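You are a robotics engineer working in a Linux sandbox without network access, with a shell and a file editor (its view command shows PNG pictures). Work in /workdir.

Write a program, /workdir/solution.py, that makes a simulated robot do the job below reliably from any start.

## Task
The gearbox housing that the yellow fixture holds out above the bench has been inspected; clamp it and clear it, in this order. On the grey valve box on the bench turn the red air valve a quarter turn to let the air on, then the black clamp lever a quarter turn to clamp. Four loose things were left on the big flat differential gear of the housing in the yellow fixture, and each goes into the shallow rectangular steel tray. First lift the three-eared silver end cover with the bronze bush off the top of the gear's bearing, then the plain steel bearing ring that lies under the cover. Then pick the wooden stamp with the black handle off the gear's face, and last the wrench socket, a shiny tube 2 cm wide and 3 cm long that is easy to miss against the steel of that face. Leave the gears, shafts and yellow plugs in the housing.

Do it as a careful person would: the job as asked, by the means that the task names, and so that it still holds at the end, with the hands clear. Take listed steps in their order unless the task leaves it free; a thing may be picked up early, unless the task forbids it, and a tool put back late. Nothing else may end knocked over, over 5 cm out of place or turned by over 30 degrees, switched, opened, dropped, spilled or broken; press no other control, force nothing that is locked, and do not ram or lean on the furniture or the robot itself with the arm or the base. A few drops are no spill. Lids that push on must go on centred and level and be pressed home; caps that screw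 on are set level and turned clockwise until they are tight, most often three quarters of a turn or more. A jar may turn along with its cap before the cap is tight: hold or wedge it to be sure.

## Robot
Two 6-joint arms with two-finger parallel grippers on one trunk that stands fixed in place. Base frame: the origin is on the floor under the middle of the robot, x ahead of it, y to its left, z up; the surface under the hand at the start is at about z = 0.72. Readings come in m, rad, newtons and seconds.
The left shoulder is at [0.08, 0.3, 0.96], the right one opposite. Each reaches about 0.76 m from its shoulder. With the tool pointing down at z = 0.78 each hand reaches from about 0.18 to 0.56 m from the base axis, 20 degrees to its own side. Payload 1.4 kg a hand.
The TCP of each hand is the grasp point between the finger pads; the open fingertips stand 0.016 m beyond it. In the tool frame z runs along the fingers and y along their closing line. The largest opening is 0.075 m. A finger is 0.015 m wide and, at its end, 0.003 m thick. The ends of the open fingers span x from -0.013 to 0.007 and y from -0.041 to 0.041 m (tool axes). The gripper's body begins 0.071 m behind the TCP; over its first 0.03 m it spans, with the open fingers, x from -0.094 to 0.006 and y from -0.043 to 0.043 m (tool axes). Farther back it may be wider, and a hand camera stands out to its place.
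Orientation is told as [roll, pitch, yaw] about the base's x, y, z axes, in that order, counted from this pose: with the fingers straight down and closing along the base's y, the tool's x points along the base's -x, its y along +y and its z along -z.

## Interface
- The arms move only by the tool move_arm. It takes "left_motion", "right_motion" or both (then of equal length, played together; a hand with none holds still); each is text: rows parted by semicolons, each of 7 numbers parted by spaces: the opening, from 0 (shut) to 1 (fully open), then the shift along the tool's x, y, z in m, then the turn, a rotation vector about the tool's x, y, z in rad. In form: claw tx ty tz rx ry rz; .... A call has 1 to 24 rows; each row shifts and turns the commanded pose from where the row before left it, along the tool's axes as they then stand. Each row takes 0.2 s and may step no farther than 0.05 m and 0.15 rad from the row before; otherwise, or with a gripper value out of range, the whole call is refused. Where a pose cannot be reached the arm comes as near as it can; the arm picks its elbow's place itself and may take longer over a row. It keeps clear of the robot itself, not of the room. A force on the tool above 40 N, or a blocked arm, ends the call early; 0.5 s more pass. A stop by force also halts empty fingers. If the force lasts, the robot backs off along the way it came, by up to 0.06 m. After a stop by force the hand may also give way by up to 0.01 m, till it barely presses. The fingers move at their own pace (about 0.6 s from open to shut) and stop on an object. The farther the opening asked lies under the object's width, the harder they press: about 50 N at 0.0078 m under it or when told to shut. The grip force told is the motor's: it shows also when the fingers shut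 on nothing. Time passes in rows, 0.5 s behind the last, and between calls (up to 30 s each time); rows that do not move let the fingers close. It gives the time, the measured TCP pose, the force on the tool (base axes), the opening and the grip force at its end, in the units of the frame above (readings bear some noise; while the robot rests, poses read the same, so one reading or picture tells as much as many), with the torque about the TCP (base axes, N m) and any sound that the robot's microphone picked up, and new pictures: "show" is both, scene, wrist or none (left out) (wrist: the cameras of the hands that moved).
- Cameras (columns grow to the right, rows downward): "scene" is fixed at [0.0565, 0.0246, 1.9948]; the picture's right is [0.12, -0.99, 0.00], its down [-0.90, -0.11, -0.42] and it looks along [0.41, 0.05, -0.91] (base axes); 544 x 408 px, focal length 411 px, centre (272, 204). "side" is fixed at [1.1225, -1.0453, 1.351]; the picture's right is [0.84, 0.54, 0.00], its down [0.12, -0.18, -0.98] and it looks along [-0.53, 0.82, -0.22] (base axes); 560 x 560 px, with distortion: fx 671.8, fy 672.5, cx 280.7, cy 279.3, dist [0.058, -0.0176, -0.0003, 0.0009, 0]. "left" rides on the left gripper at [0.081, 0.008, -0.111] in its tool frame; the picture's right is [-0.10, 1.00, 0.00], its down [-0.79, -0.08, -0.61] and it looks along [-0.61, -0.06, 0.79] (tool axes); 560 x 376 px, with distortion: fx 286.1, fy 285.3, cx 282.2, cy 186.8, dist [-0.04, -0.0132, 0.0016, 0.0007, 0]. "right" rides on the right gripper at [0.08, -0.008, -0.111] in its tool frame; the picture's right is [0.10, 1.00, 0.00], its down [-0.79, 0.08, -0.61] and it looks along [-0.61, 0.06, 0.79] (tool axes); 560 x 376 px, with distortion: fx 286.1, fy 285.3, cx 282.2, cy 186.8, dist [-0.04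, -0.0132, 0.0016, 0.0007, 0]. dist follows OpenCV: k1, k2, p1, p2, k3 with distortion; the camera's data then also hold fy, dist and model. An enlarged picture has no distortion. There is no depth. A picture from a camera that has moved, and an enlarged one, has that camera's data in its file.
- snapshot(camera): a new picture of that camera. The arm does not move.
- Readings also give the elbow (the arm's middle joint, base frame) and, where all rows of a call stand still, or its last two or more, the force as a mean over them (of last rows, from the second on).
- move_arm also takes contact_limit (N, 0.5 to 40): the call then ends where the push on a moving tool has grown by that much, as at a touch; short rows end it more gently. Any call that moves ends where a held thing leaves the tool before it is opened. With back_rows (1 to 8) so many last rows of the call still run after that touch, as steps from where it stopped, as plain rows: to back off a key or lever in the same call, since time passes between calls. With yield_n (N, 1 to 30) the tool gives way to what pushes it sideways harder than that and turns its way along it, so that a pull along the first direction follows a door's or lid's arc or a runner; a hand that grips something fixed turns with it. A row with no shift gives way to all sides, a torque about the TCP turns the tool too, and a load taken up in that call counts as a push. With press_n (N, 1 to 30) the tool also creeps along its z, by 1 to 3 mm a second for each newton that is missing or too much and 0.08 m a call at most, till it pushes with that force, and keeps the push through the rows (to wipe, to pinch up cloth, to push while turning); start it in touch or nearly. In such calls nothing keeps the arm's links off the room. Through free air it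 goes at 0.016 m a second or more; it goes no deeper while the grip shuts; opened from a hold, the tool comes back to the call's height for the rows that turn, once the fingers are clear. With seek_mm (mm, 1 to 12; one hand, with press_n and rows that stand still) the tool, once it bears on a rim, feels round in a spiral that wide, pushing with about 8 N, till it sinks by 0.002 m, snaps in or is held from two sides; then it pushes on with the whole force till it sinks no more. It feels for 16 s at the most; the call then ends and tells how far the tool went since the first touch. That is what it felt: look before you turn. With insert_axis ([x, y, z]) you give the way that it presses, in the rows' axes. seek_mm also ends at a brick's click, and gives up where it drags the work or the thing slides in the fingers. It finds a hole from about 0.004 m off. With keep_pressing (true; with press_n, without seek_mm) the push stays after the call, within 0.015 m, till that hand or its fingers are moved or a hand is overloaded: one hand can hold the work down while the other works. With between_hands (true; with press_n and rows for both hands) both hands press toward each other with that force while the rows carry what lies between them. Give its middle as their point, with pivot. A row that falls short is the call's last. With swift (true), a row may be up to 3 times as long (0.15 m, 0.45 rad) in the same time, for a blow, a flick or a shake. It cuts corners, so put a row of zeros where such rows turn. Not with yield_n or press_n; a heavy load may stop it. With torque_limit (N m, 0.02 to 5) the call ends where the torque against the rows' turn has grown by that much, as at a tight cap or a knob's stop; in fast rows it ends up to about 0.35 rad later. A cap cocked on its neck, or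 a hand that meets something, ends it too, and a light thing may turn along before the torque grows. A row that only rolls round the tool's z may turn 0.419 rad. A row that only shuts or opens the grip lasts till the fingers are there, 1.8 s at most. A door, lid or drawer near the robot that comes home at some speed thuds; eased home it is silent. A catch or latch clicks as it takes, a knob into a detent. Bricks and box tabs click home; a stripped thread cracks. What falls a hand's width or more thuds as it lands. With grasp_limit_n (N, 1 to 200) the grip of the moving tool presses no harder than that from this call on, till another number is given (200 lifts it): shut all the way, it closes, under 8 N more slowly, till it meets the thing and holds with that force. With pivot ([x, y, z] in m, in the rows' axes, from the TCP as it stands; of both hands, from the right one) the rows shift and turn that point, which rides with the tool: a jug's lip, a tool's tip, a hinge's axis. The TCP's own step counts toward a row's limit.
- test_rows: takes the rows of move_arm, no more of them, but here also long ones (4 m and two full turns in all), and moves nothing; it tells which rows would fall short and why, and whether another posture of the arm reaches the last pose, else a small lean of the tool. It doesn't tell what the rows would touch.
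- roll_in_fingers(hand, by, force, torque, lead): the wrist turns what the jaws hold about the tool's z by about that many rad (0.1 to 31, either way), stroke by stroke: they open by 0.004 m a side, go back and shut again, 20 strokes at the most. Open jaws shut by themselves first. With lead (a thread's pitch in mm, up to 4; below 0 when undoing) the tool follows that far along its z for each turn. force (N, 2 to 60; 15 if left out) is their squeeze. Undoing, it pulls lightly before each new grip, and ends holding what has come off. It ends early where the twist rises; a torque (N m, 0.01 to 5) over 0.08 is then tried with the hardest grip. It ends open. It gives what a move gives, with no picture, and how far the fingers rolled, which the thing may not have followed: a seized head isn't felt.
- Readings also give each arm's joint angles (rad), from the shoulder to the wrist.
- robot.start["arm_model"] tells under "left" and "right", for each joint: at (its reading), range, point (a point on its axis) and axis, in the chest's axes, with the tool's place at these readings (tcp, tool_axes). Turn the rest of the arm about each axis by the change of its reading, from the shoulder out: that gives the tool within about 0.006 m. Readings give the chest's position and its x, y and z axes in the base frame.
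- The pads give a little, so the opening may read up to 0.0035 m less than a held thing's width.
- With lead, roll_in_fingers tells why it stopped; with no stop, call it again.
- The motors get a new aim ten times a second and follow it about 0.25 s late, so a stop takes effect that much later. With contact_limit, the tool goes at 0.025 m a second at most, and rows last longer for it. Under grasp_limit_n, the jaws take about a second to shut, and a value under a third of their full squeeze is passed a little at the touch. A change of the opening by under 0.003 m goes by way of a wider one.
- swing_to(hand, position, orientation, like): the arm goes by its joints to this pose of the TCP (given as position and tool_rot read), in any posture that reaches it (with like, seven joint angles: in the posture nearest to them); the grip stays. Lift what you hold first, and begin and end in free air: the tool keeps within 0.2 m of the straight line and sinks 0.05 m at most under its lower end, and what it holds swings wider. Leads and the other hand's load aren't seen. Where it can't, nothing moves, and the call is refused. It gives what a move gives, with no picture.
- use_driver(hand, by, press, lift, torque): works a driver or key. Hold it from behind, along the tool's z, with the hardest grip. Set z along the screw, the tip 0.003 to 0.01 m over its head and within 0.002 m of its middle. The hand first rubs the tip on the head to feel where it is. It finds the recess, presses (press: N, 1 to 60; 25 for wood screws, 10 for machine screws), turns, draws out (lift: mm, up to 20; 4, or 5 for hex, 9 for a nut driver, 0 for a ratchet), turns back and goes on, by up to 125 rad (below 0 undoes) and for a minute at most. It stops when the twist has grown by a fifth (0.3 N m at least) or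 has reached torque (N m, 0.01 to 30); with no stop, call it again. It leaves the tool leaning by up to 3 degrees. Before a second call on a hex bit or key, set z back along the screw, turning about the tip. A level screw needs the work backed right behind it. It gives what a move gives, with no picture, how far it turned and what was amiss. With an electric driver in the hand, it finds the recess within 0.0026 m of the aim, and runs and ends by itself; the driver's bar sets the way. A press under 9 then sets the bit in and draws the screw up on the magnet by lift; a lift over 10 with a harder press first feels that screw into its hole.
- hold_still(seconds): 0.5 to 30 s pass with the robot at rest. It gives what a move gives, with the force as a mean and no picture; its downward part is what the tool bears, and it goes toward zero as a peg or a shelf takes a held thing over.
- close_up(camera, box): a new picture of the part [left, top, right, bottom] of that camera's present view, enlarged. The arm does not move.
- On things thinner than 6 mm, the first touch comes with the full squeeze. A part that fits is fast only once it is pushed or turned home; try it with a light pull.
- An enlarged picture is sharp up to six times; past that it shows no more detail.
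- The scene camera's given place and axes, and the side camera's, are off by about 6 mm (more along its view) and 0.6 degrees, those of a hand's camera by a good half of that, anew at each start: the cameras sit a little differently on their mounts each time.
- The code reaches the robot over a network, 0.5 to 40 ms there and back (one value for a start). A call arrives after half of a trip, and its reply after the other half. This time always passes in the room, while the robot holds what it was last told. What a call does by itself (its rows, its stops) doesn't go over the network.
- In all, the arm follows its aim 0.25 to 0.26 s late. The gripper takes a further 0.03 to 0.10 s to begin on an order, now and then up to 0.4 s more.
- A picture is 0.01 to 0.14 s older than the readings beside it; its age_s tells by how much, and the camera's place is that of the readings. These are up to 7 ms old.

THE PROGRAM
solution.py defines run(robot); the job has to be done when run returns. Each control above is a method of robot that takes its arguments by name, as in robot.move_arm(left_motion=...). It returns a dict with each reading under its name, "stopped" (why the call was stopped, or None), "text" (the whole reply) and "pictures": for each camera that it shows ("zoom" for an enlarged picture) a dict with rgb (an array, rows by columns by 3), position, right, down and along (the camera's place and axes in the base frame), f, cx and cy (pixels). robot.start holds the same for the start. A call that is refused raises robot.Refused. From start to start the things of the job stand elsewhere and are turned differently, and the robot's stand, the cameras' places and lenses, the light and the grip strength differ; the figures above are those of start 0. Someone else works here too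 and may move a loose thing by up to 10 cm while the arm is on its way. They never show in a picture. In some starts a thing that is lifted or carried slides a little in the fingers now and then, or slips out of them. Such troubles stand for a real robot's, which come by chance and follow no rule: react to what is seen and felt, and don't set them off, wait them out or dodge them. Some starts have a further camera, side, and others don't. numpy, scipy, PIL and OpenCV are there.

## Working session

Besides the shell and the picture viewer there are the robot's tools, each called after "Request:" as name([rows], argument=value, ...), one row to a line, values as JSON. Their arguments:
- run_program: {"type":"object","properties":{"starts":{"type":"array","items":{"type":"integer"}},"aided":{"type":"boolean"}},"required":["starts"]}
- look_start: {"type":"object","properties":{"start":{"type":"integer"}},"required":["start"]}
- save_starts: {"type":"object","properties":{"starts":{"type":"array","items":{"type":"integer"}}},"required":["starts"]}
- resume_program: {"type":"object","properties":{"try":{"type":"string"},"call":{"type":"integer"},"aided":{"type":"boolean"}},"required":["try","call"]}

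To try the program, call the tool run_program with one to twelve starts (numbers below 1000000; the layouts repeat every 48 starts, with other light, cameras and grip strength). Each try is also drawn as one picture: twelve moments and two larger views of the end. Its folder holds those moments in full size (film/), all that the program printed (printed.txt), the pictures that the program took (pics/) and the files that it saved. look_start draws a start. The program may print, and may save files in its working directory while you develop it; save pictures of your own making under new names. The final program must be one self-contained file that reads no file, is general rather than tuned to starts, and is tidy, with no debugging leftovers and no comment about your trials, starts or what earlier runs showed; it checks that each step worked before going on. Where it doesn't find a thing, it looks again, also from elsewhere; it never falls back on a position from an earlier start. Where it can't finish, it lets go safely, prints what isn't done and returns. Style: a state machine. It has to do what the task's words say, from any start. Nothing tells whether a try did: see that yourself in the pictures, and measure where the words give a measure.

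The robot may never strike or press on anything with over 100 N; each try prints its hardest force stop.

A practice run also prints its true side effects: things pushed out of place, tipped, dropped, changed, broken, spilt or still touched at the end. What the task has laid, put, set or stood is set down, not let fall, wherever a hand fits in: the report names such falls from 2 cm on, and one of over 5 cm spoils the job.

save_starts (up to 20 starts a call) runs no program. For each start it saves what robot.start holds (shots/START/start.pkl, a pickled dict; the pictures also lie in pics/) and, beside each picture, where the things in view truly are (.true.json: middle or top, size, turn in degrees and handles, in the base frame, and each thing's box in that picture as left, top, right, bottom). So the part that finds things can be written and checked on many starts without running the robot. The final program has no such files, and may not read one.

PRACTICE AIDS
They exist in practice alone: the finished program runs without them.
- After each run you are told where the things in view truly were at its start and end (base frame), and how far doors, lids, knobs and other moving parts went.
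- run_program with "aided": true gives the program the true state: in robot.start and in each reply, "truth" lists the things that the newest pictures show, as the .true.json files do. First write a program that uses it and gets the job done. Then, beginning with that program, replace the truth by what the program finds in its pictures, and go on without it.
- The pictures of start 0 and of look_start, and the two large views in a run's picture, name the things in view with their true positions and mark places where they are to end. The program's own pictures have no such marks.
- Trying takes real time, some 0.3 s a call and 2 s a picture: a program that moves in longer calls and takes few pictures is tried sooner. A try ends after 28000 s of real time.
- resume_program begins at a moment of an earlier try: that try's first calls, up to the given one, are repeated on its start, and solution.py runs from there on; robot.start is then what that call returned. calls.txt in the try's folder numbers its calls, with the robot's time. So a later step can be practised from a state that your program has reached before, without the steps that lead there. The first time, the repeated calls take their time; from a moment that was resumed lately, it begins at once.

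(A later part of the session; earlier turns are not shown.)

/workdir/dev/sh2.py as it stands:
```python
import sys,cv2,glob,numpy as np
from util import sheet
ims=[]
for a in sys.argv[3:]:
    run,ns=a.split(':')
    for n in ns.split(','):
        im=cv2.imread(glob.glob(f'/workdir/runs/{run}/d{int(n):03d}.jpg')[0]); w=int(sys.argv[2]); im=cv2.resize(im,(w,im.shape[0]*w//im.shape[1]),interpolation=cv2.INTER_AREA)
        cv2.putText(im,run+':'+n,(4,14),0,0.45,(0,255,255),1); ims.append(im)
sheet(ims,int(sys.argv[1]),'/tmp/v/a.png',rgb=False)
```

```bash
cd /workdir; awk -F'[][]' '$2+0>=127 && $2+0<=140 || $2+0>=160 && $2+0<=172 || $2+0>=194 && $2+0<=208 || $2+0>=228 && $2+0<=241' runs/051_start3009/moves.txt | cut -c1-330; cd dev; python sh2.py 2 800 051_start3009:22,23,46,47
```

```text
[127.7] left 5 cmd [ 662.7  250.2 1225.1] read-cmd [-4.6  3.  -1.8] [ 0.4  0.9 -0.1] F [-5.9  1.  -3.8] w 44.9 [0.04, 0.52, 0.0, 0.8, 0.43, 1.43, 0.02] []
[131.8] left 4 cmd [ 680.   246.2 1226.6] read-cmd [-4.6  2.8  4.8] [ 0.2 -0.1 -0.3] F [-8.5  1.1 -3.6] w 44.9 [0.05, 0.58, 0.0, 0.71, 0.4, 1.47, 0.02] []
[132.8] left 2 cmd [ 678.1  246.8 1220.7] read-cmd [-3.   2.6  9.6] [ 0.  -1.2 -0. ] F [5.7 1.  5.2] w 44.9 [0.05, 0.58, 0.0, 0.71, 0.4, 1.48, 0.02] []
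[133.8] left 2 cmd [ 676.5  247.  1216.1] read-cmd [-2.1  2.4  7.8] [ 0.  -1.1 -0. ] F [-2.7  0.4 -1.9] w 44.9 [0.06, 0.59, 0.0, 0.72, 0.42, 1.48, 0.02] []
[135.1] left 4 cmd [ 695.2  244.  1211.8] read-cmd [-0.6  3.  -5.6] [-0.   1.3  0.2] F [5.7 0.2 3.8] w 44.9 [0.06, 0.73, 0.0, 0.51, 0.51, 1.48, 0.02] []
[136.1] left 2 cmd [ 697.1  242.7 1217.9] read-cmd [-4.5  3.4 23.9] [-0.2 -3.   0.3] F [6.9 0.4 9.9] w 44.9 [0.06, 0.72, 0.0, 0.48, 0.46, 1.48, 0.02] []
[137.0] left 2 cmd [ 694.5  243.3 1210.3] read-cmd [-2.3  3.1 32.3] [-0.4 -5.2  0.3] F [-0.4  0.4  4. ] w 44.9 [0.06, 0.7, 0.0, 0.51, 0.43, 1.48, 0.02] []
[138.0] left 2 cmd [ 691.8  243.8 1202.8] read-cmd [-0.2  2.7 38.8] [-0.4 -6.7  0.2] F [7.3 0.7 8.3] w 44.9 [0.06, 0.7, 0.0, 0.5, 0.44, 1.48, 0.02] []
[138.9] left 2 cmd [ 688.8  244.4 1195.4] read-cmd [ 2.3  2.3 45. ] [-0.5 -8.3  0.1] F [2.8 0.1 4.7] w 44.9 [0.06, 0.7, 0.0, 0.51, 0.45, 1.48, 0.02] []
[160.8] left 5 cmd [ 660.2  255.5 1224.8] read-cmd [-3.7  0.8 -0.6] [ 0.1  0.7 -0.2] F [-10.8   1.   -7.8] w 44.9 [0.03, 0.51, 0.0, 0.81, 0.43, 1.42, 0.01] []
[164.9] left 4 cmd [ 678.7  250.6 1225.1] read-cmd [-2.2  2.   3.4] [ 0.1 -0.3  0. ] F [5.4 0.6 4.9] w 44.9 [0.04, 0.59, 0.0, 0.72, 0.39, 1.42, 0.01] []
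[165.9] left 2 cmd [ 677.2  249.2 1221.2] read-cmd [-1.5  2.4  4.6] [ 0.1 -0.5  0.2] F [-0.9  0.2  0.2] w 44.9 [0.04, 0.59, 0.0, 0.72, 0.4, 1.42, 0.01] []
[167.4] left 4 cmd [ 694.1  245.1 1214.8] read-cmd [-1.8  3.9  0.7] [0.2 0.4 0.3] F [ 2.3 -0.7  3.1] w 44.9 [0.04, 0.72, 0.0, 0.5, 0.5, 1.42, 0.01] []
[168.4] left 2 cmd [ 693.3  243.9 1213.2] read-cmd [-3.1  4.9 25.7] [ 0.2 -3.6  0.5] F [7.2 1.  9.6] w 44.9 [0.04, 0.72, 0.0, 0.47, 0.48, 1.42, 0.01] []
[169.3] left 2 cmd [ 690.6  244.3 1205.7] read-cmd [-3.   4.9 26.9] [ 0.6 -4.3  0.3] F [-0.2  0.8  3.5] w 44.9 [0.04, 0.7, 0.0, 0.51, 0.48, 1.42, 0.0] []
[170.3] left 2 cmd [ 687.6  244.7 1198.3] read-cmd [-2.   5.5 29.1] [ 0.6 -4.7  0.6] F [-2.5  1.5 -0.3] w 44.9 [0.04, 0.7, 0.0, 0.51, 0.51, 1.43, 0.0] []
[171.2] left 2 cmd [ 684.2  244.5 1191.1] read-cmd [-1.8  6.3 30.5] [ 0.8 -5.3  0.6] F [-5.1  1.5 -0.8] w 44.9 [0.04, 0.68, 0.0, 0.55, 0.51, 1.43, 0.0] []
[194.3] left 6 cmd [ 666.1  245.2 1225. ] read-cmd [-3.2 -1.   0.1] [-0.3  0.5 -0.1] F [-11.6   0.8  -8.2] w 44.9 [0.15, 0.52, 0.0, 0.81, 0.38, 1.79, 0.02] []
[198.3] left 4 cmd [ 686.1  246.4 1224.4] read-cmd [-5.6 -0.3  5.8] [-0.3  0.2  0.1] F [-0.5 -0.8  1.3] w 44.9 [0.14, 0.6, 0.0, 0.71, 0.36, 1.78, 0.01] []
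[199.2] left 2 cmd [ 684.9  245.7 1220.1] read-cmd [-4.6 -0.3  9.6] [-0.3 -0.8  0.2] F [-2.3 -0.7  1.2] w 44.9 [0.14, 0.6, 0.0, 0.72, 0.35, 1.78, 0.01] []
[200.2] left 2 cmd [ 683.8  245.7 1216.4] read-cmd [-3.8 -0.2 13. ] [-0.4 -1.7  0.3] F [ 0.6 -0.8  3.9] w 44.9 [0.14, 0.6, 0.0, 0.73, 0.35, 1.78, 0.01] []
[201.2] left 2 cmd [ 682.7  245.6 1213.1] read-cmd [-3.  -0.2 15.5] [-0.5 -2.3  0.2] F [-0.2 -0.6  1.7] w 44.9 [0.14, 0.6, 0.0, 0.72, 0.36, 1.78, 0.01] []
[202.1] left 2 cmd [ 681.9  245.6 1210.7] read-cmd [-2.7 -1.1 14.9] [-0.4 -2.  -0.2] F [-2.8 -1.   0.3] w 44.9 [0.14, 0.6, 0.0, 0.72, 0.38, 1.77, 0.01] []
[203.4] left 4 cmd [ 703.6  247.7 1204.7] read-cmd [-7.7 -2.   6.4] [ 0.1  0.7 -0.1] F [ 1.2 -0.9  3.5] w 44.9 [0.14, 0.73, 0.0, 0.52, 0.48, 1.78, 0.01] []
[204.8] left 4 cmd [ 708.5  248.7 1213.2] read-cmd [-10.5  -2.9  31.6] [-0.4 -3.2 -0.3] F [ 0.5 -2.3  8.2] w 44.9 [0.13, 0.72, 0.0, 0.51, 0.38, 1.77, 0.01] []
[206.2] left 4 cmd [ 710.3  249.2 1191.2] read-cmd [-11.2  -3.1  53.3] [-1.  -7.2 -0.3] F [ 1.2 -1.3  9.7] w 44.9 [0.13, 0.71, 0.0, 0.53, 0.36, 1.77, 0.01] []
[207.6] left 2 cmd [ 699.2  245.3 1248.7] read-cmd [0. 0. 0.] [0. 0. 0.] F [ 0.4 -1.1  0.6] w 44.9 [0.14, 0.7, 0.0, 0.56, 0.32, 1.77, 0.01] ['stops so far: 1', 'stopped in row 2 (left hand): the arm was blocked (hand on something outside); the commanded pose is now the measured one']
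[228.2] left 4 cmd [ 662.8  244.3 1229.3] read-cmd [-4.6 -1.3 -0.9] [0.2 1.  0.1] F [-5.9  0.1 -3.4] w 44.9 [0.18, 0.53, 0.0, 0.8, 0.39, 1.9, 0.03] ['stops so far: 1']
[231.9] left 4 cmd [ 681.5  245.8 1225.9] read-cmd [-6.1 -0.6  0.5] [-0.1  1.3  0.3] F [-2.  -0.8  1.3] w 44.9 [0.17, 0.59, 0.0, 0.73, 0.37, 1.89, 0.02] ['stops so far: 1']
[233.2] left 4 cmd [ 700.7  247.6 1219.5] read-cmd [-7.7 -4.5 11.1] [-0.5 -0.5  0. ] F [ 5.7 -2.6 10.3] w 44.9 [0.17, 0.7, 0.0, 0.57, 0.38, 1.87, 0.02] ['stops so far: 1']
[234.2] left 2 cmd [ 698.3  249.  1212. ] read-cmd [-5.6 -5.9 19.6] [-0.9 -2.6 -0.5] F [ 4.7 -2.   6.6] w 44.9 [0.17, 0.69, 0.0, 0.59, 0.37, 1.87, 0.02] ['stops so far: 1']
[235.1] left 2 cmd [ 695.7  250.3 1204.5] read-cmd [-4.1 -7.1 23.4] [-1.4 -3.5 -0.7] F [ 0.3 -2.   2.6] w 44.9 [0.17, 0.69, 0.0, 0.58, 0.4, 1.87, 0.02] ['stops so far: 1']
[236.1] left 2 cmd [ 692.8  251.9 1197.3] read-cmd [-2.7 -8.9 21. ] [-1.6 -3.3 -1. ] F [-2.3 -0.2 -1.1] w 44.9 [0.17, 0.69, 0.0, 0.58, 0.43, 1.87, 0.02] ['stops so far: 1']
[237.1] left 2 cmd [ 691.5  255.  1195.2] read-cmd [ -1.  -11.6  17.5] [-1.6 -2.8 -1.7] F [-5.7 -1.1 -4. ] w 44.9 [0.17, 0.7, 0.0, 0.56, 0.45, 1.88, 0.02] ['stops so far: 1']
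[238.4] left 3 cmd [ 691.5  255.  1195.2] read-cmd [ -2.2 -10.3  23. ] [-1.8 -3.8 -1.1] F [-0.4 -0.2  2.5] w 27.1 [0.17, 0.7, 0.0, 0.58, 0.43, 1.89, 0.03] ['stops so far: 1']
[240.3] left 5 cmd [ 689.1  243.2 1218.5] read-cmd [0. 0. 0.] [0. 0. 0.] F [ 6.  -1.6  5.1] w 0.0 [0.17, 0.74, 0.0, 0.46, 0.52, 1.89, 0.02] ['stops so far: 1', 'stopped in row 5 (left hand): the held thing left the tool; the commanded pose is now the measured one']
```

View /tmp/v/a.png

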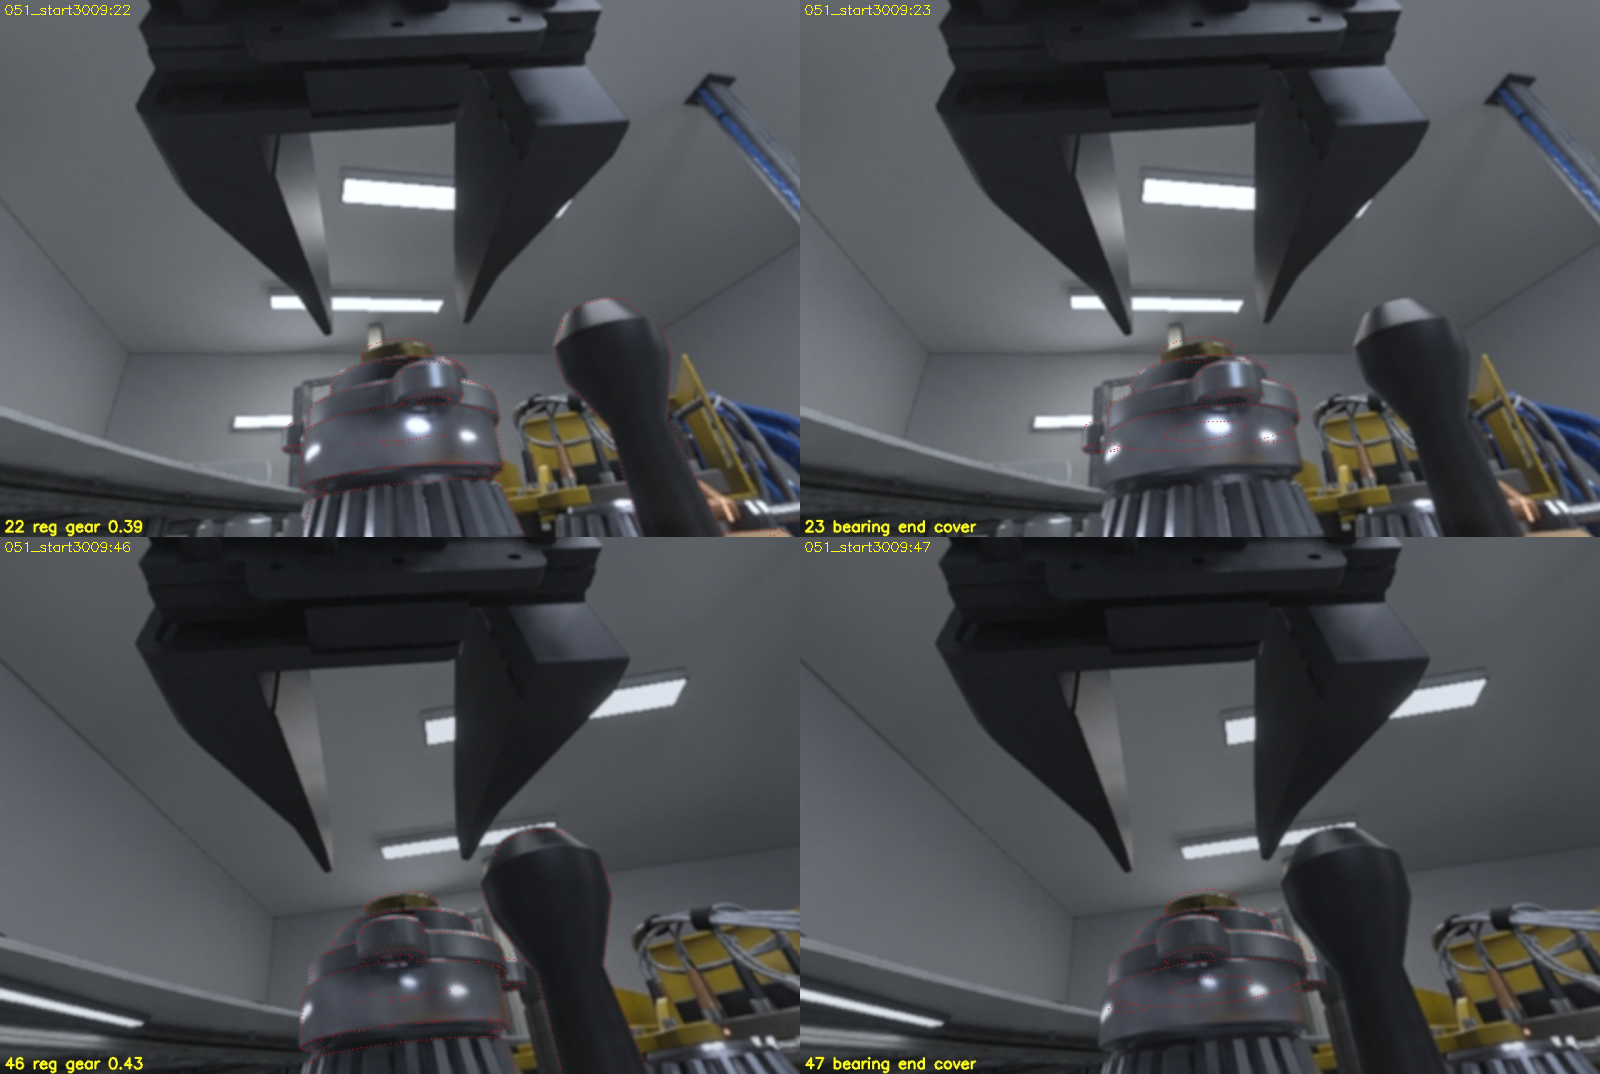

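```bash
cd /workdir; wc -l src/*; cat src/40_arm*
```

```text
  209 src/10_geometry.py
   66 src/20_shapes.py
  232 src/30_vision.py
  268 src/40_arm.py
  206 src/50_cell.py
  232 src/60_ways.py
  404 src/70_job.py
 1617 total


# ---------------------------------------------------------------- the arms

MOST_ROWS = 24  # of one call


class Trouble(Exception):
    """A step did not work out."""


class Chain:
    """The joints of one arm, to tell beforehand which poses it reaches."""

    def __init__(self, start, side):
        model = start['arm_model'][side]
        chest, origin = np.array(start['chest axes'], float).T, np.array(start['chest position'], float)
        self.free = [k for k, (low, high) in enumerate(model['range']) if high > low]
        self.at = np.array(model['at'])[self.free]
        self.low, self.high = np.array(model['range'])[self.free].T + [[0.04], [-0.04]]
        self.high[3] = min(self.high[3], 1.25)  # bent farther, the gripper can meet the wrist
        self.points = np.array(model['point'])[self.free] @ chest.T + origin
        self.axes = np.array(model['axis'])[self.free] @ chest.T
        self.tool = Pose(chest @ model['tcp'] + origin, squared(chest @ np.array(model['tool_axes']).T))
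        self.shoulder = self.points[1]

    def forward(self, angles):
        """The tool's pose and its Jacobian."""
        turn, shift, points, axes = np.eye(3), np.zeros(3), [], []
        for point, axis, change in zip(self.points, self.axes, angles - self.at):
            points.append(turn @ point + shift)
            axes.append(turn @ axis)
            joint = rot(axis * change)
            turn, shift = turn @ joint, turn @ (point - joint @ point) + shift
        tool = Pose(turn @ self.tool.at + shift, turn @ self.tool.axes)
        return tool, np.vstack([np.cross(axes, tool.at - np.array(points)).T, np.transpose(axes)])

    def solve(self, pose, bend, slack=0.0):
        """The nearest joint readings with the elbow's at `bend` or more, and whether they give the pose."""
        angles, low, scale = self.at, np.r_[self.low[:2], bend, self.low[3:]], np.repeat([1, 0.2], 3)
        for _ in range(25):
            tool, jacobian = self.forward(angles + slack)
            miss = np.r_[pose.at - tool.at, cv2.Rodrigues(pose.axes @ tool.axes.T)[0].ravel()] * scale
            if np.linalg.norm(miss) < 5e-4:
                return angles, True
            jacobian *= scale[:, None]
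            step = jacobian.T @ np.linalg.solve(jacobian @ jacobian.T + 1e-5 * np.eye(6), miss)
            angles = np.clip(angles + step / max(1, np.abs(step).max() / 0.4), low, self.high)
        return angles, False


class Belief:
    """A Kalman filter for how a hand truly stands at one site.

    It holds how far each joint is off its reading, and how far the site is off where the scene camera puts it."""
    SPREAD = np.r_[np.radians([0.8, 0.8, 1.0, 4.0, 1.5, 1.2]), 0.007, 0.007, 0.005]
    DRIFT = np.r_[np.radians([0.07, 0.07, 0.1, 0.3, 0.25, 0.25]), 0.0005, 0.0005, 0.0005]

    def __init__(self):
        self.error, self.doubt, self.angles = np.zeros(9), np.diag(self.SPREAD ** 2), None

    def drift(self, angles):
        if self.angles is not None:
            self.doubt += np.diag(self.DRIFT ** 2) * (1 + 6 * np.linalg.norm(angles - self.angles))
        self.angles = angles

    def learn(self, jacobian, move, information):
        expected = jacobian @ self.doubt @ jacobian.T
        gain = self.doubt @ jacobian.T @ np.linalg.inv(expected)
        self.error += gain @ move
        self.doubt -= gain @ (expected - np.linalg.inv(np.linalg.inv(expected) + information)) @ gain.T


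class Hand:
    """One arm. Its poses are true ones: the readings plus an error that the hand's camera measures."""

    def __init__(self, robot, side):
        self.robot, self.side, self.reply = robot, side, robot.start
        self.outward = 1 if side == 'left' else -1
        self.chain = Chain(robot.start, side)
        self.command = self.reading()
        self.claw, self.laden = 1.0, False
        self.site, self.beliefs = None, collections.defaultdict(Belief)
        self.camera = View(robot.start['pictures'][side])
        self.mount = self.find_mount(self.camera)

    def find_mount(self, view):
        """Where the camera sits on the hand, from its picture of the open fingers."""
        view = view.placed(self.reading().inward(Pose(view.eye, view.axes)))
        fit = Fit(Sketch(view, [Thing(OPEN_FINGERS, np.zeros(3))]), view.eye, 0.013 * np.eye(6), 3000)
        return fit.undone(Pose(view.eye, view.axes)) if fit.edges > 0.35 else Pose(view.eye, view.axes)

    def reading(self):
        turn = Rotation.from_euler('xyz', self.reply[self.side + '_tool_rot']).as_matrix()
        return Pose(np.array(self.reply[self.side + '_position'], float), turn @ TOOL_DOWN)

    def angles(self):
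        return np.array(self.reply[self.side + '_joint angles'])[self.chain.free]

    def error_at(self, angles):
        """The tool's true pose at some joint readings, in the axes of the pose that is read there."""
        error = self.beliefs[self.site].error
        true = self.chain.forward(angles + error[:6])[0]
        return self.chain.forward(angles)[0].inward(Pose(true.at + error[6:], true.axes))

    def pose(self):
        return self.reading().outward(self.error_at(self.angles()))

    def solve(self, pose):
        error = self.beliefs[self.site].error
        return self.chain.solve(Pose(pose.at - error[6:], pose.axes), 0.52, error[:6])

    def as_read(self, pose):
        return pose.outward(self.error_at(self.solve(pose)[0]).inward(Pose(np.zeros(3), np.eye(3))))

    def width(self):
        return self.reply[self.side + '_grip_width']

    def lag(self):
        return np.linalg.norm(self.command.at - self.reading().at)

    def reaches(self, *poses):
        return all(self.solve(pose)[1] for pose in poses)

    def within_reach(self, command):
        """A commanded pose, with the fingers as much flatter as keeps the elbow from straightening."""
        poses = [Pose(command.at, command.axes @ rot([0, -tilt, 0])) for tilt in np.arange(0, 0.35, 0.01)]
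        return next((pose for pose in poses if self.chain.solve(pose, 0.48)[1]), command)

    def heading_to(self, point):
        return bearing(point - self.chain.shoulder)

    def steepest(self, at, heading, dips):
        """The pose at a point with the first of the dips that the arm can take."""
        poses = [Pose(at, attitude(heading, dip)) for dip in dips]
        return next((pose for pose in poses if self.reaches(pose)), poses[-1])

    def send(self, rows, **options):
        """Play rows. Gives how many of them ran, since a row that is out of reach ends the call."""
        text = '; '.join(' '.join('%.5f' % value for value in (self.claw, *row)) for row in rows)
        self.reply = self.robot.move_arm(**{self.side + '_motion': text}, **options)
        stopped, short = self.reply['stopped'], re.search(r'out of reach.*?row (\d+)', self.reply['text'])
        for row in rows:
            self.command = self.command.outward(Pose(row[:3], rot(row[3:])))
        sagging = self.laden and self.lag() < 0.06
        if stopped or short:
            self.command = self.reading()
        if stopped and not (sagging and 'blocked' in stopped):
            raise Trouble('the %s arm %s' % (self.side, stopped))
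        return int(short[1]) if short else len(rows)

    def steps(self, goals, pace):
        """Poses on straight lines from the commanded one through the goals, gently at both ends of each call."""
        knots = [self.command, *goals]
        turns = [rotvec(a.axes.T @ b.axes) for a, b in zip(knots, goals)]
        run = np.cumsum([0] + [max(np.linalg.norm(b.at - a.at), np.linalg.norm(turn) / 3, 1e-6)
                               for a, b, turn in zip(knots, goals, turns)])
        count = math.ceil(run[-1] / pace * MOST_ROWS / (MOST_ROWS - 1)) + 1
        strides = np.where(np.arange(1, count + 1) % MOST_ROWS < 2, 1, 2)
        strides[-1] = 1
        places = np.interp(np.cumsum(strides) / strides.sum() * run[-1], run, np.arange(len(knots)))
        return [Pose(knots[k].at + (place - k) * (knots[k + 1].at - knots[k].at),
                     knots[k].axes @ rot((place - k) * turns[k]))
                for place, k in zip(places, np.minimum(places.astype(int), len(turns) - 1))]

    def follow(self, goals, pace, lead=0.03, **options):
        """Go through the goals, leading the command by what the soft joints now trail it, up to lead (m)."""
        reading = self.reading()
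        lag = np.r_[self.command.at - reading.at, rotvec(self.command.axes @ reading.axes.T)]
        lag *= min(1.0, lead / (np.linalg.norm(lag[:3]) + 1e-9))
        poses = self.steps([self.within_reach(Pose(goal.at + lag[:3], rot(lag[3:]) @ goal.axes))
                            for goal in map(self.as_read, goals)], pace)
        for _ in range(8):
            rows = [before.inward(pose) for before, pose in zip([self.command, *poses], poses[:MOST_ROWS])]
            poses = poses[self.send([np.r_[row.at, rotvec(row.axes)] for row in rows], **options):]
            if not poses:
                return
            poses = self.steps(poses[1:] or poses, pace)
        raise Trouble('the way is beyond the reach of the %s arm' % self.side)

    def travel(self, *goals, **options):
        self.follow(goals, 0.02 if self.laden else 0.035, **options)

    def creep(self, *goals, **options):
        self.follow(goals, 0.008, **options)

    def aim(self, point):
        """Bring the TCP in line with a point by the wrist alone, whose joints stick the least."""
        for _ in range(4):
            angles = self.chain.solve(self.command, 0.3)[0]
            tool, jacobian = self.chain.forward(angles)
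            turn = np.linalg.lstsq(jacobian[:3, 3:5], point - self.pose().at, rcond=None)[0]
            size = np.linalg.norm(jacobian[:3, 3:5] @ turn)
            if size < 0.002:
                return
            angles = angles + np.r_[0, 0, 0, turn * min(1.0, 0.008 / size), 0]
            row = tool.inward(self.chain.forward(angles)[0])
            self.send([np.r_[row.at, rotvec(row.axes)], np.zeros(6)])

    def stroke(self, way):
        """Come down to a way and push along it until its end, a firm stop, or a lever that snaps free; then rise."""
        places = np.array([pose.at for pose in way])
        self.travel(way[0].moved(up=0.065))
        self.creep(way[0].moved(up=0.04))
        self.creep(way[0])
        for _ in range(30):
            gaps = np.linalg.norm((places - self.pose().at)[:, :2], axis=1)
            left = len(way) - 1 - gaps.argmin()
            if left == 0 or gaps.min() > 0.010 or self.lag() > (0.028 if left < 12 else 0.088):
                break
            self.creep(way[min(gaps.argmin() + 6, len(way) - 1)], lead=0.09)
        self.creep(self.pose(), lead=0.0)
        self.travel(self.pose().moved(up=0.06), lead=0.0)

    def open_to(self, width):
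        self.claw = min(width / FULL_OPENING, 1.0)
        self.send(np.zeros((3, 6)), grasp_limit_n=200)

    def share_in_view(self, pose, points):
        return self.camera.placed(pose.outward(self.mount)).shows(points, 20).mean()

    def look(self):
        self.reply = self.robot.hold_still(seconds=0.5)
        picture = self.robot.snapshot(camera=self.side)['pictures'][self.side]
        return View(picture).placed(self.pose().outward(self.mount))

    def register(self, things, others=()):
        """Look at known things, which others may hide, and learn the hand's error from them. Gives the view."""
        view, belief = self.look(), self.beliefs[self.site]
        first = belief.angles is None
        belief.drift(self.angles())
        jacobian = np.c_[self.chain.forward(self.angles())[1], np.eye(6, 3)]
        spread = 2.5 * np.linalg.cholesky(jacobian @ belief.doubt @ jacobian.T)
        start = pose = self.pose()
        rough = (1, 30000, -50, 200) if first else (1, 4000, -5, 200)
        for share, samples, border, most in (rough, (0.3, 1000, 4, 600)):
            sketch = Sketch(view.placed(pose.outward(self.mount)), things, others, border, most)
            fit = Fit(sketch, pose.at, share * spread, samples, 0.02 * share)
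            pose = fit.undone(pose)
        if fit.edges < (0.24 if first else 0.2):
            del self.beliefs[self.site]
            raise Trouble('the %s hand does not recognise what is before it' % self.side)
        belief.learn(jacobian, np.r_[pose.at - start.at, rotvec(pose.axes @ start.axes.T)], sketch.information(pose.at))
        return view.placed(self.pose().outward(self.mount))

    def bulk(self):
        """Balls (centre, radius) that hold the whole arm."""
        tool = self.pose()
        joints = [self.chain.shoulder, self.reply[self.side + '_elbow'], tool.point(WRIST), tool.backed(0.04).at]
        balls = [(centre, 0.085) for a, b in zip(joints, joints[1:]) for centre in np.linspace(a, b, 8)]
        return [*balls, (tool.point(self.mount.at), 0.05)]

    def outline(self, opening):
        """Balls (centres in the tool's axes, radii) that stand for the fingers, the body and the camera."""
        balls = [(x, side * (opening * 500 + y), z, 1.5)
                 for z, upper, thick in FINGER_SECTIONS for side in (1, -1)
                 for x, y in ((5, 1.5), (5, thick - 1.5), (upper / 2, thick - 1.5), (upper + 1.5, 1.5))]
        balls += [(x, y, z, 6) for x in (0, -45, -88) for y in (-50, -25, 0, 25, 50) for z in (-72, -100)]
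        balls += [(-40, 0, z, 40) for z in (-140, -180, -220)]
        balls += [(x, 8 * self.outward, -115, radius) for x, radius in ((20, 9), (38, 9), (56, 9), (81, 13))]
        balls = np.array(balls) / 1000.0
        return balls[:, :3], balls[:, 3]

    def clearance(self, at, axes, opening, obstacles):
        """The least gap between the hand and the obstacles, for one tool position or many."""
        centres, radii = self.outline(opening)
        points = np.asarray(at)[..., None, :] + centres @ axes.T
        return np.min([(thing.distance(points) - radii).min(-1) for thing in obstacles], axis=0)
```

```bash
cd /workdir; cat src/70_job*
```

```text
# ---------------------------------------------------------------- the job

class Lever(NamedTuple):
    name: str
    sense: int   # 1 if it is turned anticlockwise, -1 if clockwise
    stop: float  # where it points when turned, in degrees from the valve box's x axis


LEVERS = [Lever('red air valve', 1, 0), Lever('black clamp lever', -1, -90)]
MOST_TRIES = 8


class Job:
    """A state machine: each state does one step, checks it, and returns the next state."""

    def __init__(self, robot):
        self.robot = robot
        self.hands = [Hand(robot, 'left'), Hand(robot, 'right')]
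        self.cell = Cell(robot, self.hands)
        self.hand = self.ways = self.grip = None
        self.turned = 0
        self.tries = 0  # of the present state, for the present lever or part

    def run(self):
        state, visits = self.survey, collections.Counter()
        while state:
            step = state.__name__, self.turned, self.cell.next_part()
            visits[step] = self.tries = visits[step] + 1
            try:
                state = state() if self.tries <= MOST_TRIES else self.give_up()
            except (Trouble, self.robot.Refused) as trouble:
                print('Setback: %s.' % trouble)
                state = self.recover
        left = [*LEVERS[self.turned:], *(part for part in self.cell.parts if part.place != 'tray')]
        print('Not done: the %s.' % ', the '.join(step.name for step in left) if left else 'All done.')

    # ---- states: finding the work

    def survey(self):
        cell = self.cell
        for name, find in (('valve box', cell.find_box), ('gear', cell.find_gear), ('tray', cell.find_tray)):
            if not any(map(find, cell.views())):
                raise Trouble('the %s is not in sight' % name)
        self.hand, picker = (min(self.hands, key=lambda hand: np.linalg.norm(hand.chain.shoulder - at))
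                             for at in (cell.box.world(BLACK_PIVOT / 2), cell.gear.at))
        self.ways = Ways(cell, picker)
        return self.view_levers

    def look_again(self):
        """Swing the hands aside, outward and inward by turns, for new views."""
        for hand in self.hands:
            heading = hand.outward * (35 if self.tries % 2 else -25)
            hand.travel(Pose(hand.chain.shoulder + level(heading) * 0.23 - UP * 0.05, attitude(heading, 85)))
        self.cell.overview()
        return self.survey

    def resume(self):
        """Go on with what is left."""
        part = self.cell.next_part()
        if self.turned < len(LEVERS):
            return self.view_levers
        if part is None:
            return self.withdraw
        if self.hand.laden:
            return self.carry
        return self.view_gear if part.place == 'gear' else self.search

    # ---- states: the levers

    def view_levers(self):
        """See how far the lever that is next has been turned."""
        hand, cell, (name, _, stop) = self.hand, self.cell, LEVERS[self.turned]
        hand.site, hand.claw = 'levers', 0.0
        middle = cell.box.world(BLACK_PIVOT / 2)
        heading = hand.heading_to(middle) + 8 * (self.tries // 3) * (-1) ** self.tries
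        hand.travel(hand.steepest(middle - level(heading) * 0.08 + UP * 0.115, heading, range(62, 41, -4)), lead=0.0)
        view = hand.register([cell.box])
        home = Thing(cell.levers[self.turned].shape, cell.levers[self.turned].at, cell.box.yaw + stop)
        (handle,), fit = seek(view, [home], 0.0, 95)
        if fit.tint < 0.3:
            raise Trouble('the %s is not in sight' % name)
        cell.levers[self.turned] = handle
        if abs(wrap(handle.yaw - home.yaw)) < 1 + self.tries:
            self.turned += 1
        return self.turn_lever if self.turned < len(LEVERS) else self.leave_levers

    def turn_lever(self):
        """Push the next lever round to its stop with the shut fingers."""
        hand, handle, (_, sense, stop) = self.hand, self.cell.levers[self.turned], LEVERS[self.turned]
        home = Thing(handle.shape, handle.at, self.cell.box.yaw + stop)
        heading = hand.heading_to(handle.at)
        axes = hand.steepest(handle.at + level(heading) * 0.05 + UP * 0.05, heading, range(66, 45, -4)).axes
        angles = handle.yaw + sense * np.arange(-60, sense * wrap(home.yaw - handle.yaw) + 10, 2)
        arc = np.array([handle.at + level(angle) * 0.046 + UP * 0.009 - axes[:, 2] * 0.013 for angle in angles])
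        first = max(np.argmax(hand.clearance(arc, axes, 0.0, [handle]) < 0.010) - 1, 0)
        last = first + np.argmax(hand.clearance(arc[first:], axes, 0.0, [home]) < 0.0) + 3
        hand.stroke([Pose(at, axes) for at in arc[first:last + 1]])
        return self.view_levers

    def leave_levers(self):
        """Hand over to the arm that is nearer to the gear."""
        hand, self.hand = self.hand, self.ways.hand
        hand.site, hand.claw = None, 1.0
        if hand is not self.hand:
            heading = hand.outward * 50
            hand.travel(Pose(hand.chain.shoulder + level(heading) * 0.3 + UP * 0.02, attitude(heading, 80)))
        return self.view_bench

    # ---- states: taking a part off the gear

    def view_bench(self):
        """Note how the bench looks, so that a part that falls on it will stand out."""
        for _ in self.overviews():
            self.cell.keep_backdrop()
        return self.meet_tray

    def meet_tray(self):
        """Learn the hand's error at the tray while nothing in the fingers blocks its view."""
        self.view_tray(*self.ways.downward())
        return self.resume

    def view_gear(self):
        """Rise before the housing and find the parts that are still on the gear."""
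        hand, cell, part = self.hand, self.cell, self.cell.next_part()
        hand.site, hand.claw = 'gear', part.opening / FULL_OPENING
        hand.travel(*self.ways.upward())
        cell.overview()
        above = cell.close_up(cell.gear.at, 0.13)
        bare = (cell.cover, cell.stamp) if part is cell.cover else cell.parts
        seen = [other for other in bare if other.place == 'gear' and cell.find_on_gear(other, above)]
        view = self.register_gear()
        if part not in seen and not cell.find_on_gear(part, view):
            return self.search
        hand.travel(self.ways.over_gear(part))
        self.register_gear()
        return self.choose_grip

    def choose_grip(self):
        self.grip = self.ways.plan_grip(self.cell.next_part())
        return self.approach

    def approach(self):
        """Come near in stages, with the camera above the housing's rim, and look at each."""
        hand, cell, part = self.hand, self.cell, self.grip.part
        hand.claw = self.grip.opening / FULL_OPENING
        hand.travel(hovering(self.grip.pose, 0.08))
        for back in (0.055, 0.034):
            pose = self.grip.pose.moved(back, back * SLOPE)
            hand.follow([pose.moved(up=max(FACE_Z + 0.004 - pose.point(hand.mount.at)[2], 0))], back / 4)
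            _, fit = seek(self.register_gear(), [part.thing], 0.002, 0, [cell.gear, *cell.things_on('gear', part)], 500)
            if part is not cell.socket and fit.edges < 0.17:
                raise Trouble('the %s is not where it was' % part.name)
            headings = [angles_of(pose.axes)[0] + swing for swing in (-2, 0, 2)]
            self.grip = best(self.ways.grips(part, headings, self.grip.slide)) or self.grip
        return self.close_in

    def close_in(self):
        """Slide the open fingers round the part, a little high, lower them, and shut them."""
        hand, part, goal = self.hand, self.grip.part, self.grip.pose
        ahead, high = level(angles_of(goal.axes)[0]), goal.tipped(1.3)
        hand.creep(high.moved(0.018, 0.005))
        hand.aim(high.moved(0.018, 0.005).at)
        for _ in range(3):
            if (high.at - hand.pose().at) @ ahead > 0.003:
                hand.creep(high)
        hand.aim(goal.at)
        miss, beyond = hand.pose().at - goal.at, (goal.point(FINGERTIP) - part.thing.at) @ ahead
        self.shut(beyond + miss @ ahead > 0.0015 and np.linalg.norm(np.cross(miss, ahead)) < 0.007)
        return self.slide_aside if self.grip.slide else self.lift

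    def slide_aside(self):
        """Take the stamp round the gear's face in short steps, for as long as the hand keeps to its way."""
        hand, stamp, centre, start = self.hand, self.cell.stamp, self.cell.gear.at, self.hand.pose()
        for angle in np.linspace(0, self.grip.slide, abs(self.grip.slide) // 8 + 1)[1:]:
            goal = start.swung(centre, angle)
            hand.creep(goal)
            if np.linalg.norm(hand.pose().at - goal.at) > 0.008:
                break
        hand.aim(goal.at)
        hand.open_to(self.grip.opening)
        hand.creep(hand.pose().moved(0.05, 0.03))
        stamp.thing = stamp.thing.swung(centre, angle)
        return self.view_gear

    def lift(self):
        """The joints give way under the load, so it takes some goes until the part is free."""
        hand, start = self.hand, self.hand.pose()
        hand.laden, self.grip.part.place = True, 'astray'
        for _ in range(3):
            if hand.pose().at[2] < start.at[2] + 0.012:
                hand.creep(start.moved(0.007, 0.022), lead=0.045)
        if hand.site == 'gear':
            hand.travel(start.moved(0.06, 0.05), start.moved(0.11, 0.07), self.ways.before_gear(COLUMN[-1]))
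        else:
            hand.travel(entry(start))
        self.check_hold()
        return self.carry if hand.site == 'gear' else self.lay_down

    # ---- states: into the tray

    def carry(self):
        """Find the tray anew."""
        if not any(map(self.cell.find_tray, self.overviews())):
            raise Trouble('the tray is not in sight')
        return self.lay_down

    def lay_down(self):
        """Go straight over the part's place if the tray will be in view from there, and else by way of a wider view."""
        hand, tray, way = self.hand, self.cell.tray, self.ways.downward()
        hand.site = 'tray'
        place, laid = self.ways.plan_place(self.grip, tray)
        above = place.moved(up=0.08)
        if self.tries > 1 or hand.share_in_view(above, tray.hull()) < 0.3:
            self.view_tray(*way)
            way = []
        hand.travel(*way, above)
        self.check_hold()
        if hand.share_in_view(hand.pose(), tray.hull()) > 0.2:
            self.register_tray()
        self.set_down(place)
        self.grip.part.thing = laid
        return self.check_laid

    def check_laid(self):
        cell, part = self.cell, self.grip.part
        (part.thing,), fit = seek(self.view_tray(), [part.thing], 0.03, 30, cell.things_on('tray'), 6000)
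        if fit.edges > 0.2 and cell.in_tray(part.thing):
            part.place = 'tray'
        return self.resume

    def withdraw(self):
        self.hand.site, self.hand.claw = None, 1.0
        self.hand.travel(*self.ways.downward())

    # ---- states: after a setback

    def recover(self):
        if self.hand is None:
            return self.look_again
        self.back_out()
        return self.resume

    def search(self):
        """Look for a part that is not where it was; failing that, have another look at the gear."""
        cell, part = self.cell, self.cell.next_part()
        found = len(part.searches) < 5 and cell.find_fallen(part, self.likely_spots(part))
        part.searches.append(found)
        if found:
            return self.view_astray if part.place == 'astray' else self.resume
        if part.searches.count(False) > 1:
            part.place = 'lost'
            return self.view_bench
        part.place, part.thing = 'gear', part.stood
        return self.view_gear

    def view_astray(self):
        """Look at a fallen part from near, and decide how to pinch it unless it has landed in the tray."""
        hand, part = self.hand, self.cell.next_part()
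        hand.claw, high = 1.0, part.thing.at[2] > HIGH_UP
        if high:
            hand.site = 'gear'
            hand.travel(*self.ways.upward())
            self.register_gear()
        else:
            self.view_tray(*self.ways.downward())
        try:
            hand.travel(self.ways.over_gear(part) if high else self.ways.over_bench(part.thing))
            if not high:
                spot = np.r_[part.thing.footprint()[0][:2], BENCH_Z]
                part.thing = self.cell.recognise(hand.look(), part, spot, 0.025)[0] or part.thing
            self.track(part, 0.02, 8, 0.03 if high else 0.006, 0.33)
            if not high and self.cell.in_tray(part.thing):
                part.place = 'tray'
                return self.resume
            self.grip = self.ways.plan_pinch(part)
        except Trouble:
            part.ruled_out.append(part.thing)
            raise
        return self.pinch

    def pinch(self):
        """Come at a fallen part along the fingers, mending the aim from the hand's pictures, and shut them."""
        hand, part, goal = self.hand, self.grip.part, self.grip.pose
        hand.claw = self.grip.opening / FULL_OPENING
        hand.travel(entry(goal))
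        for back in (0.07, 0.04):
            hand.follow([goal.backed(back)], back / 4)
            goal = Pose(goal.at + self.track(part, back / 6, 0, back / 15, 0.25), goal.axes)
        self.grip = self.grip._replace(pose=goal)
        for pose in (goal.backed(0.025), goal.backed(0.008), goal):
            hand.creep(pose)
            hand.aim(pose.at)
            if np.linalg.norm(hand.pose().at - pose.at) > 0.012:
                break
        self.shut(np.linalg.norm(hand.pose().at - goal.at) < 0.009)
        return self.lift

    def give_up(self):
        """Back out, and set what the hand holds down on the bench before the housing."""
        with contextlib.suppress(Trouble, self.robot.Refused):
            if self.hand:
                self.back_out()
            if self.hand and self.hand.laden:
                way = self.ways.downward()
                self.hand.travel(*way)
                self.set_down(self.ways.plan_place(self.grip, Thing(TRAY, np.r_[way[-1].at[:2], BENCH_Z]))[0])

    # ---- what the states share

    def overviews(self):
        """New overviews, with the raised arm swung farther out of the way for each."""
        for pose in self.ways.lookouts():
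            way = [*self.ways.upward()[:-1], pose]
            if np.linalg.norm(pose.at - self.hand.pose().at) > 0.06:
                self.hand.travel(*way)
            yield self.cell.overview()

    def likely_spots(self, part):
        """Where a part may have got to, each with a reach. A lying socket is too like the gear to be told on it."""
        cell = self.cell
        for view in self.overviews():
            cell.find_tray(view)
            yield from ((spot, 0.03) for spot in islice(cell.changes(part), 4))
        if part.thing and part.thing.at[2] < HIGH_UP:
            yield np.r_[part.thing.footprint()[0][:2], BENCH_Z], 0.04
        if part is not cell.socket:
            yield cell.gear.at, 0.09

    def register_gear(self):
        cell = self.cell
        small = cell.things_on('gear', cell.cover, cell.ring, cell.stamp)
        return self.hand.register([cell.gear, *cell.things_on('gear', cell.socket)], small)

    def register_tray(self):
        view = self.hand.register([self.cell.tray, self.cell.box, *self.cell.levers])
        if seek(view, [self.cell.tray], 0.002, samples=500)[1].edges < 0.17:
            del self.hand.beliefs['tray']
            raise Trouble('the tray is not where it was')
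        return view

    def view_tray(self, *way):
        self.hand.site = 'tray'
        self.hand.travel(*way, self.ways.over_bench(self.cell.tray))
        return self.register_tray()

    def track(self, part, reach, swing, rise, least):
        """Find a fallen part again in the hand's picture. Gives how far it is from where it was thought to be."""
        before = part.thing.at
        (part.thing,), fit = seek(self.hand.look(), [part.thing], reach, swing, samples=20000, rise=rise)
        if fit.edges < least:
            raise Trouble('the %s is not where it was' % part.name)
        return part.thing.at - before

    def holding(self):
        """Whether the jaws are as wide as the grip should have them, or hold anything at all in the air."""
        width, (least, most) = self.hand.width(), self.grip.widths
        aloft = np.linalg.norm(self.hand.pose().at - self.grip.pose.at) > 0.02
        return least < width < most or aloft and width > EMPTY

    def check_hold(self):
        if not self.holding():
            raise Trouble('the %s has left the fingers' % self.grip.part.name)

    def shut(self, arrived):
        if arrived:
            self.hand.open_to(0.0)
        if not (arrived and self.holding()):
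            self.grip.part.missed.append(angles_of(self.grip.pose.axes)[0])
            raise Trouble('the fingers did not get the %s' % self.grip.part.name)

    def set_down(self, place):
        """Lower the held part until its edge is down, let it swing flat in a light grip, and let go."""
        hand, grip = self.hand, self.grip
        tilt = angles_of(place.axes)[1] - angles_of(grip.pose.axes)[1]
        edge = grip.part.thing.footprint()[1] * abs(math.sin(math.radians(tilt)))
        for height in (0.06, edge + 0.028, edge):
            hand.creep(place.moved(up=height))
        with contextlib.suppress(Trouble):
            hand.creep(place.moved(up=-0.006), lead=0.0, grasp_limit_n=6)
        hand.laden = False
        hand.open_to(grip.opening)
        off, clear = way_from(place)
        hand.creep(off, lead=0.0)
        hand.travel(clear)

    def back_out(self):
        """Let go of anything but a lifted part, and draw the hand into free air."""
        hand = self.hand
        if hand.laden:
            hand.open_to(0.0)
            hand.laden = self.holding()
        if not hand.laden and hand.claw == 0 and hand.width() > EMPTY:
            hand.open_to(hand.width() + 0.02)
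        pose = hand.pose()
        if pose.at[2] > HIGH_UP and np.linalg.norm((pose.at - self.cell.gear.at)[:2]) < 0.15:
            hand.creep(pose.moved(0.02, 0.012), pose.moved(0.08, 0.045), lead=0.0)
        elif pose.at[2] < BENCH_Z + 0.13:
            hand.creep(pose.backed(0.03).moved(up=0.05), lead=0.0)


def run(robot):
    Job(robot).run()
```

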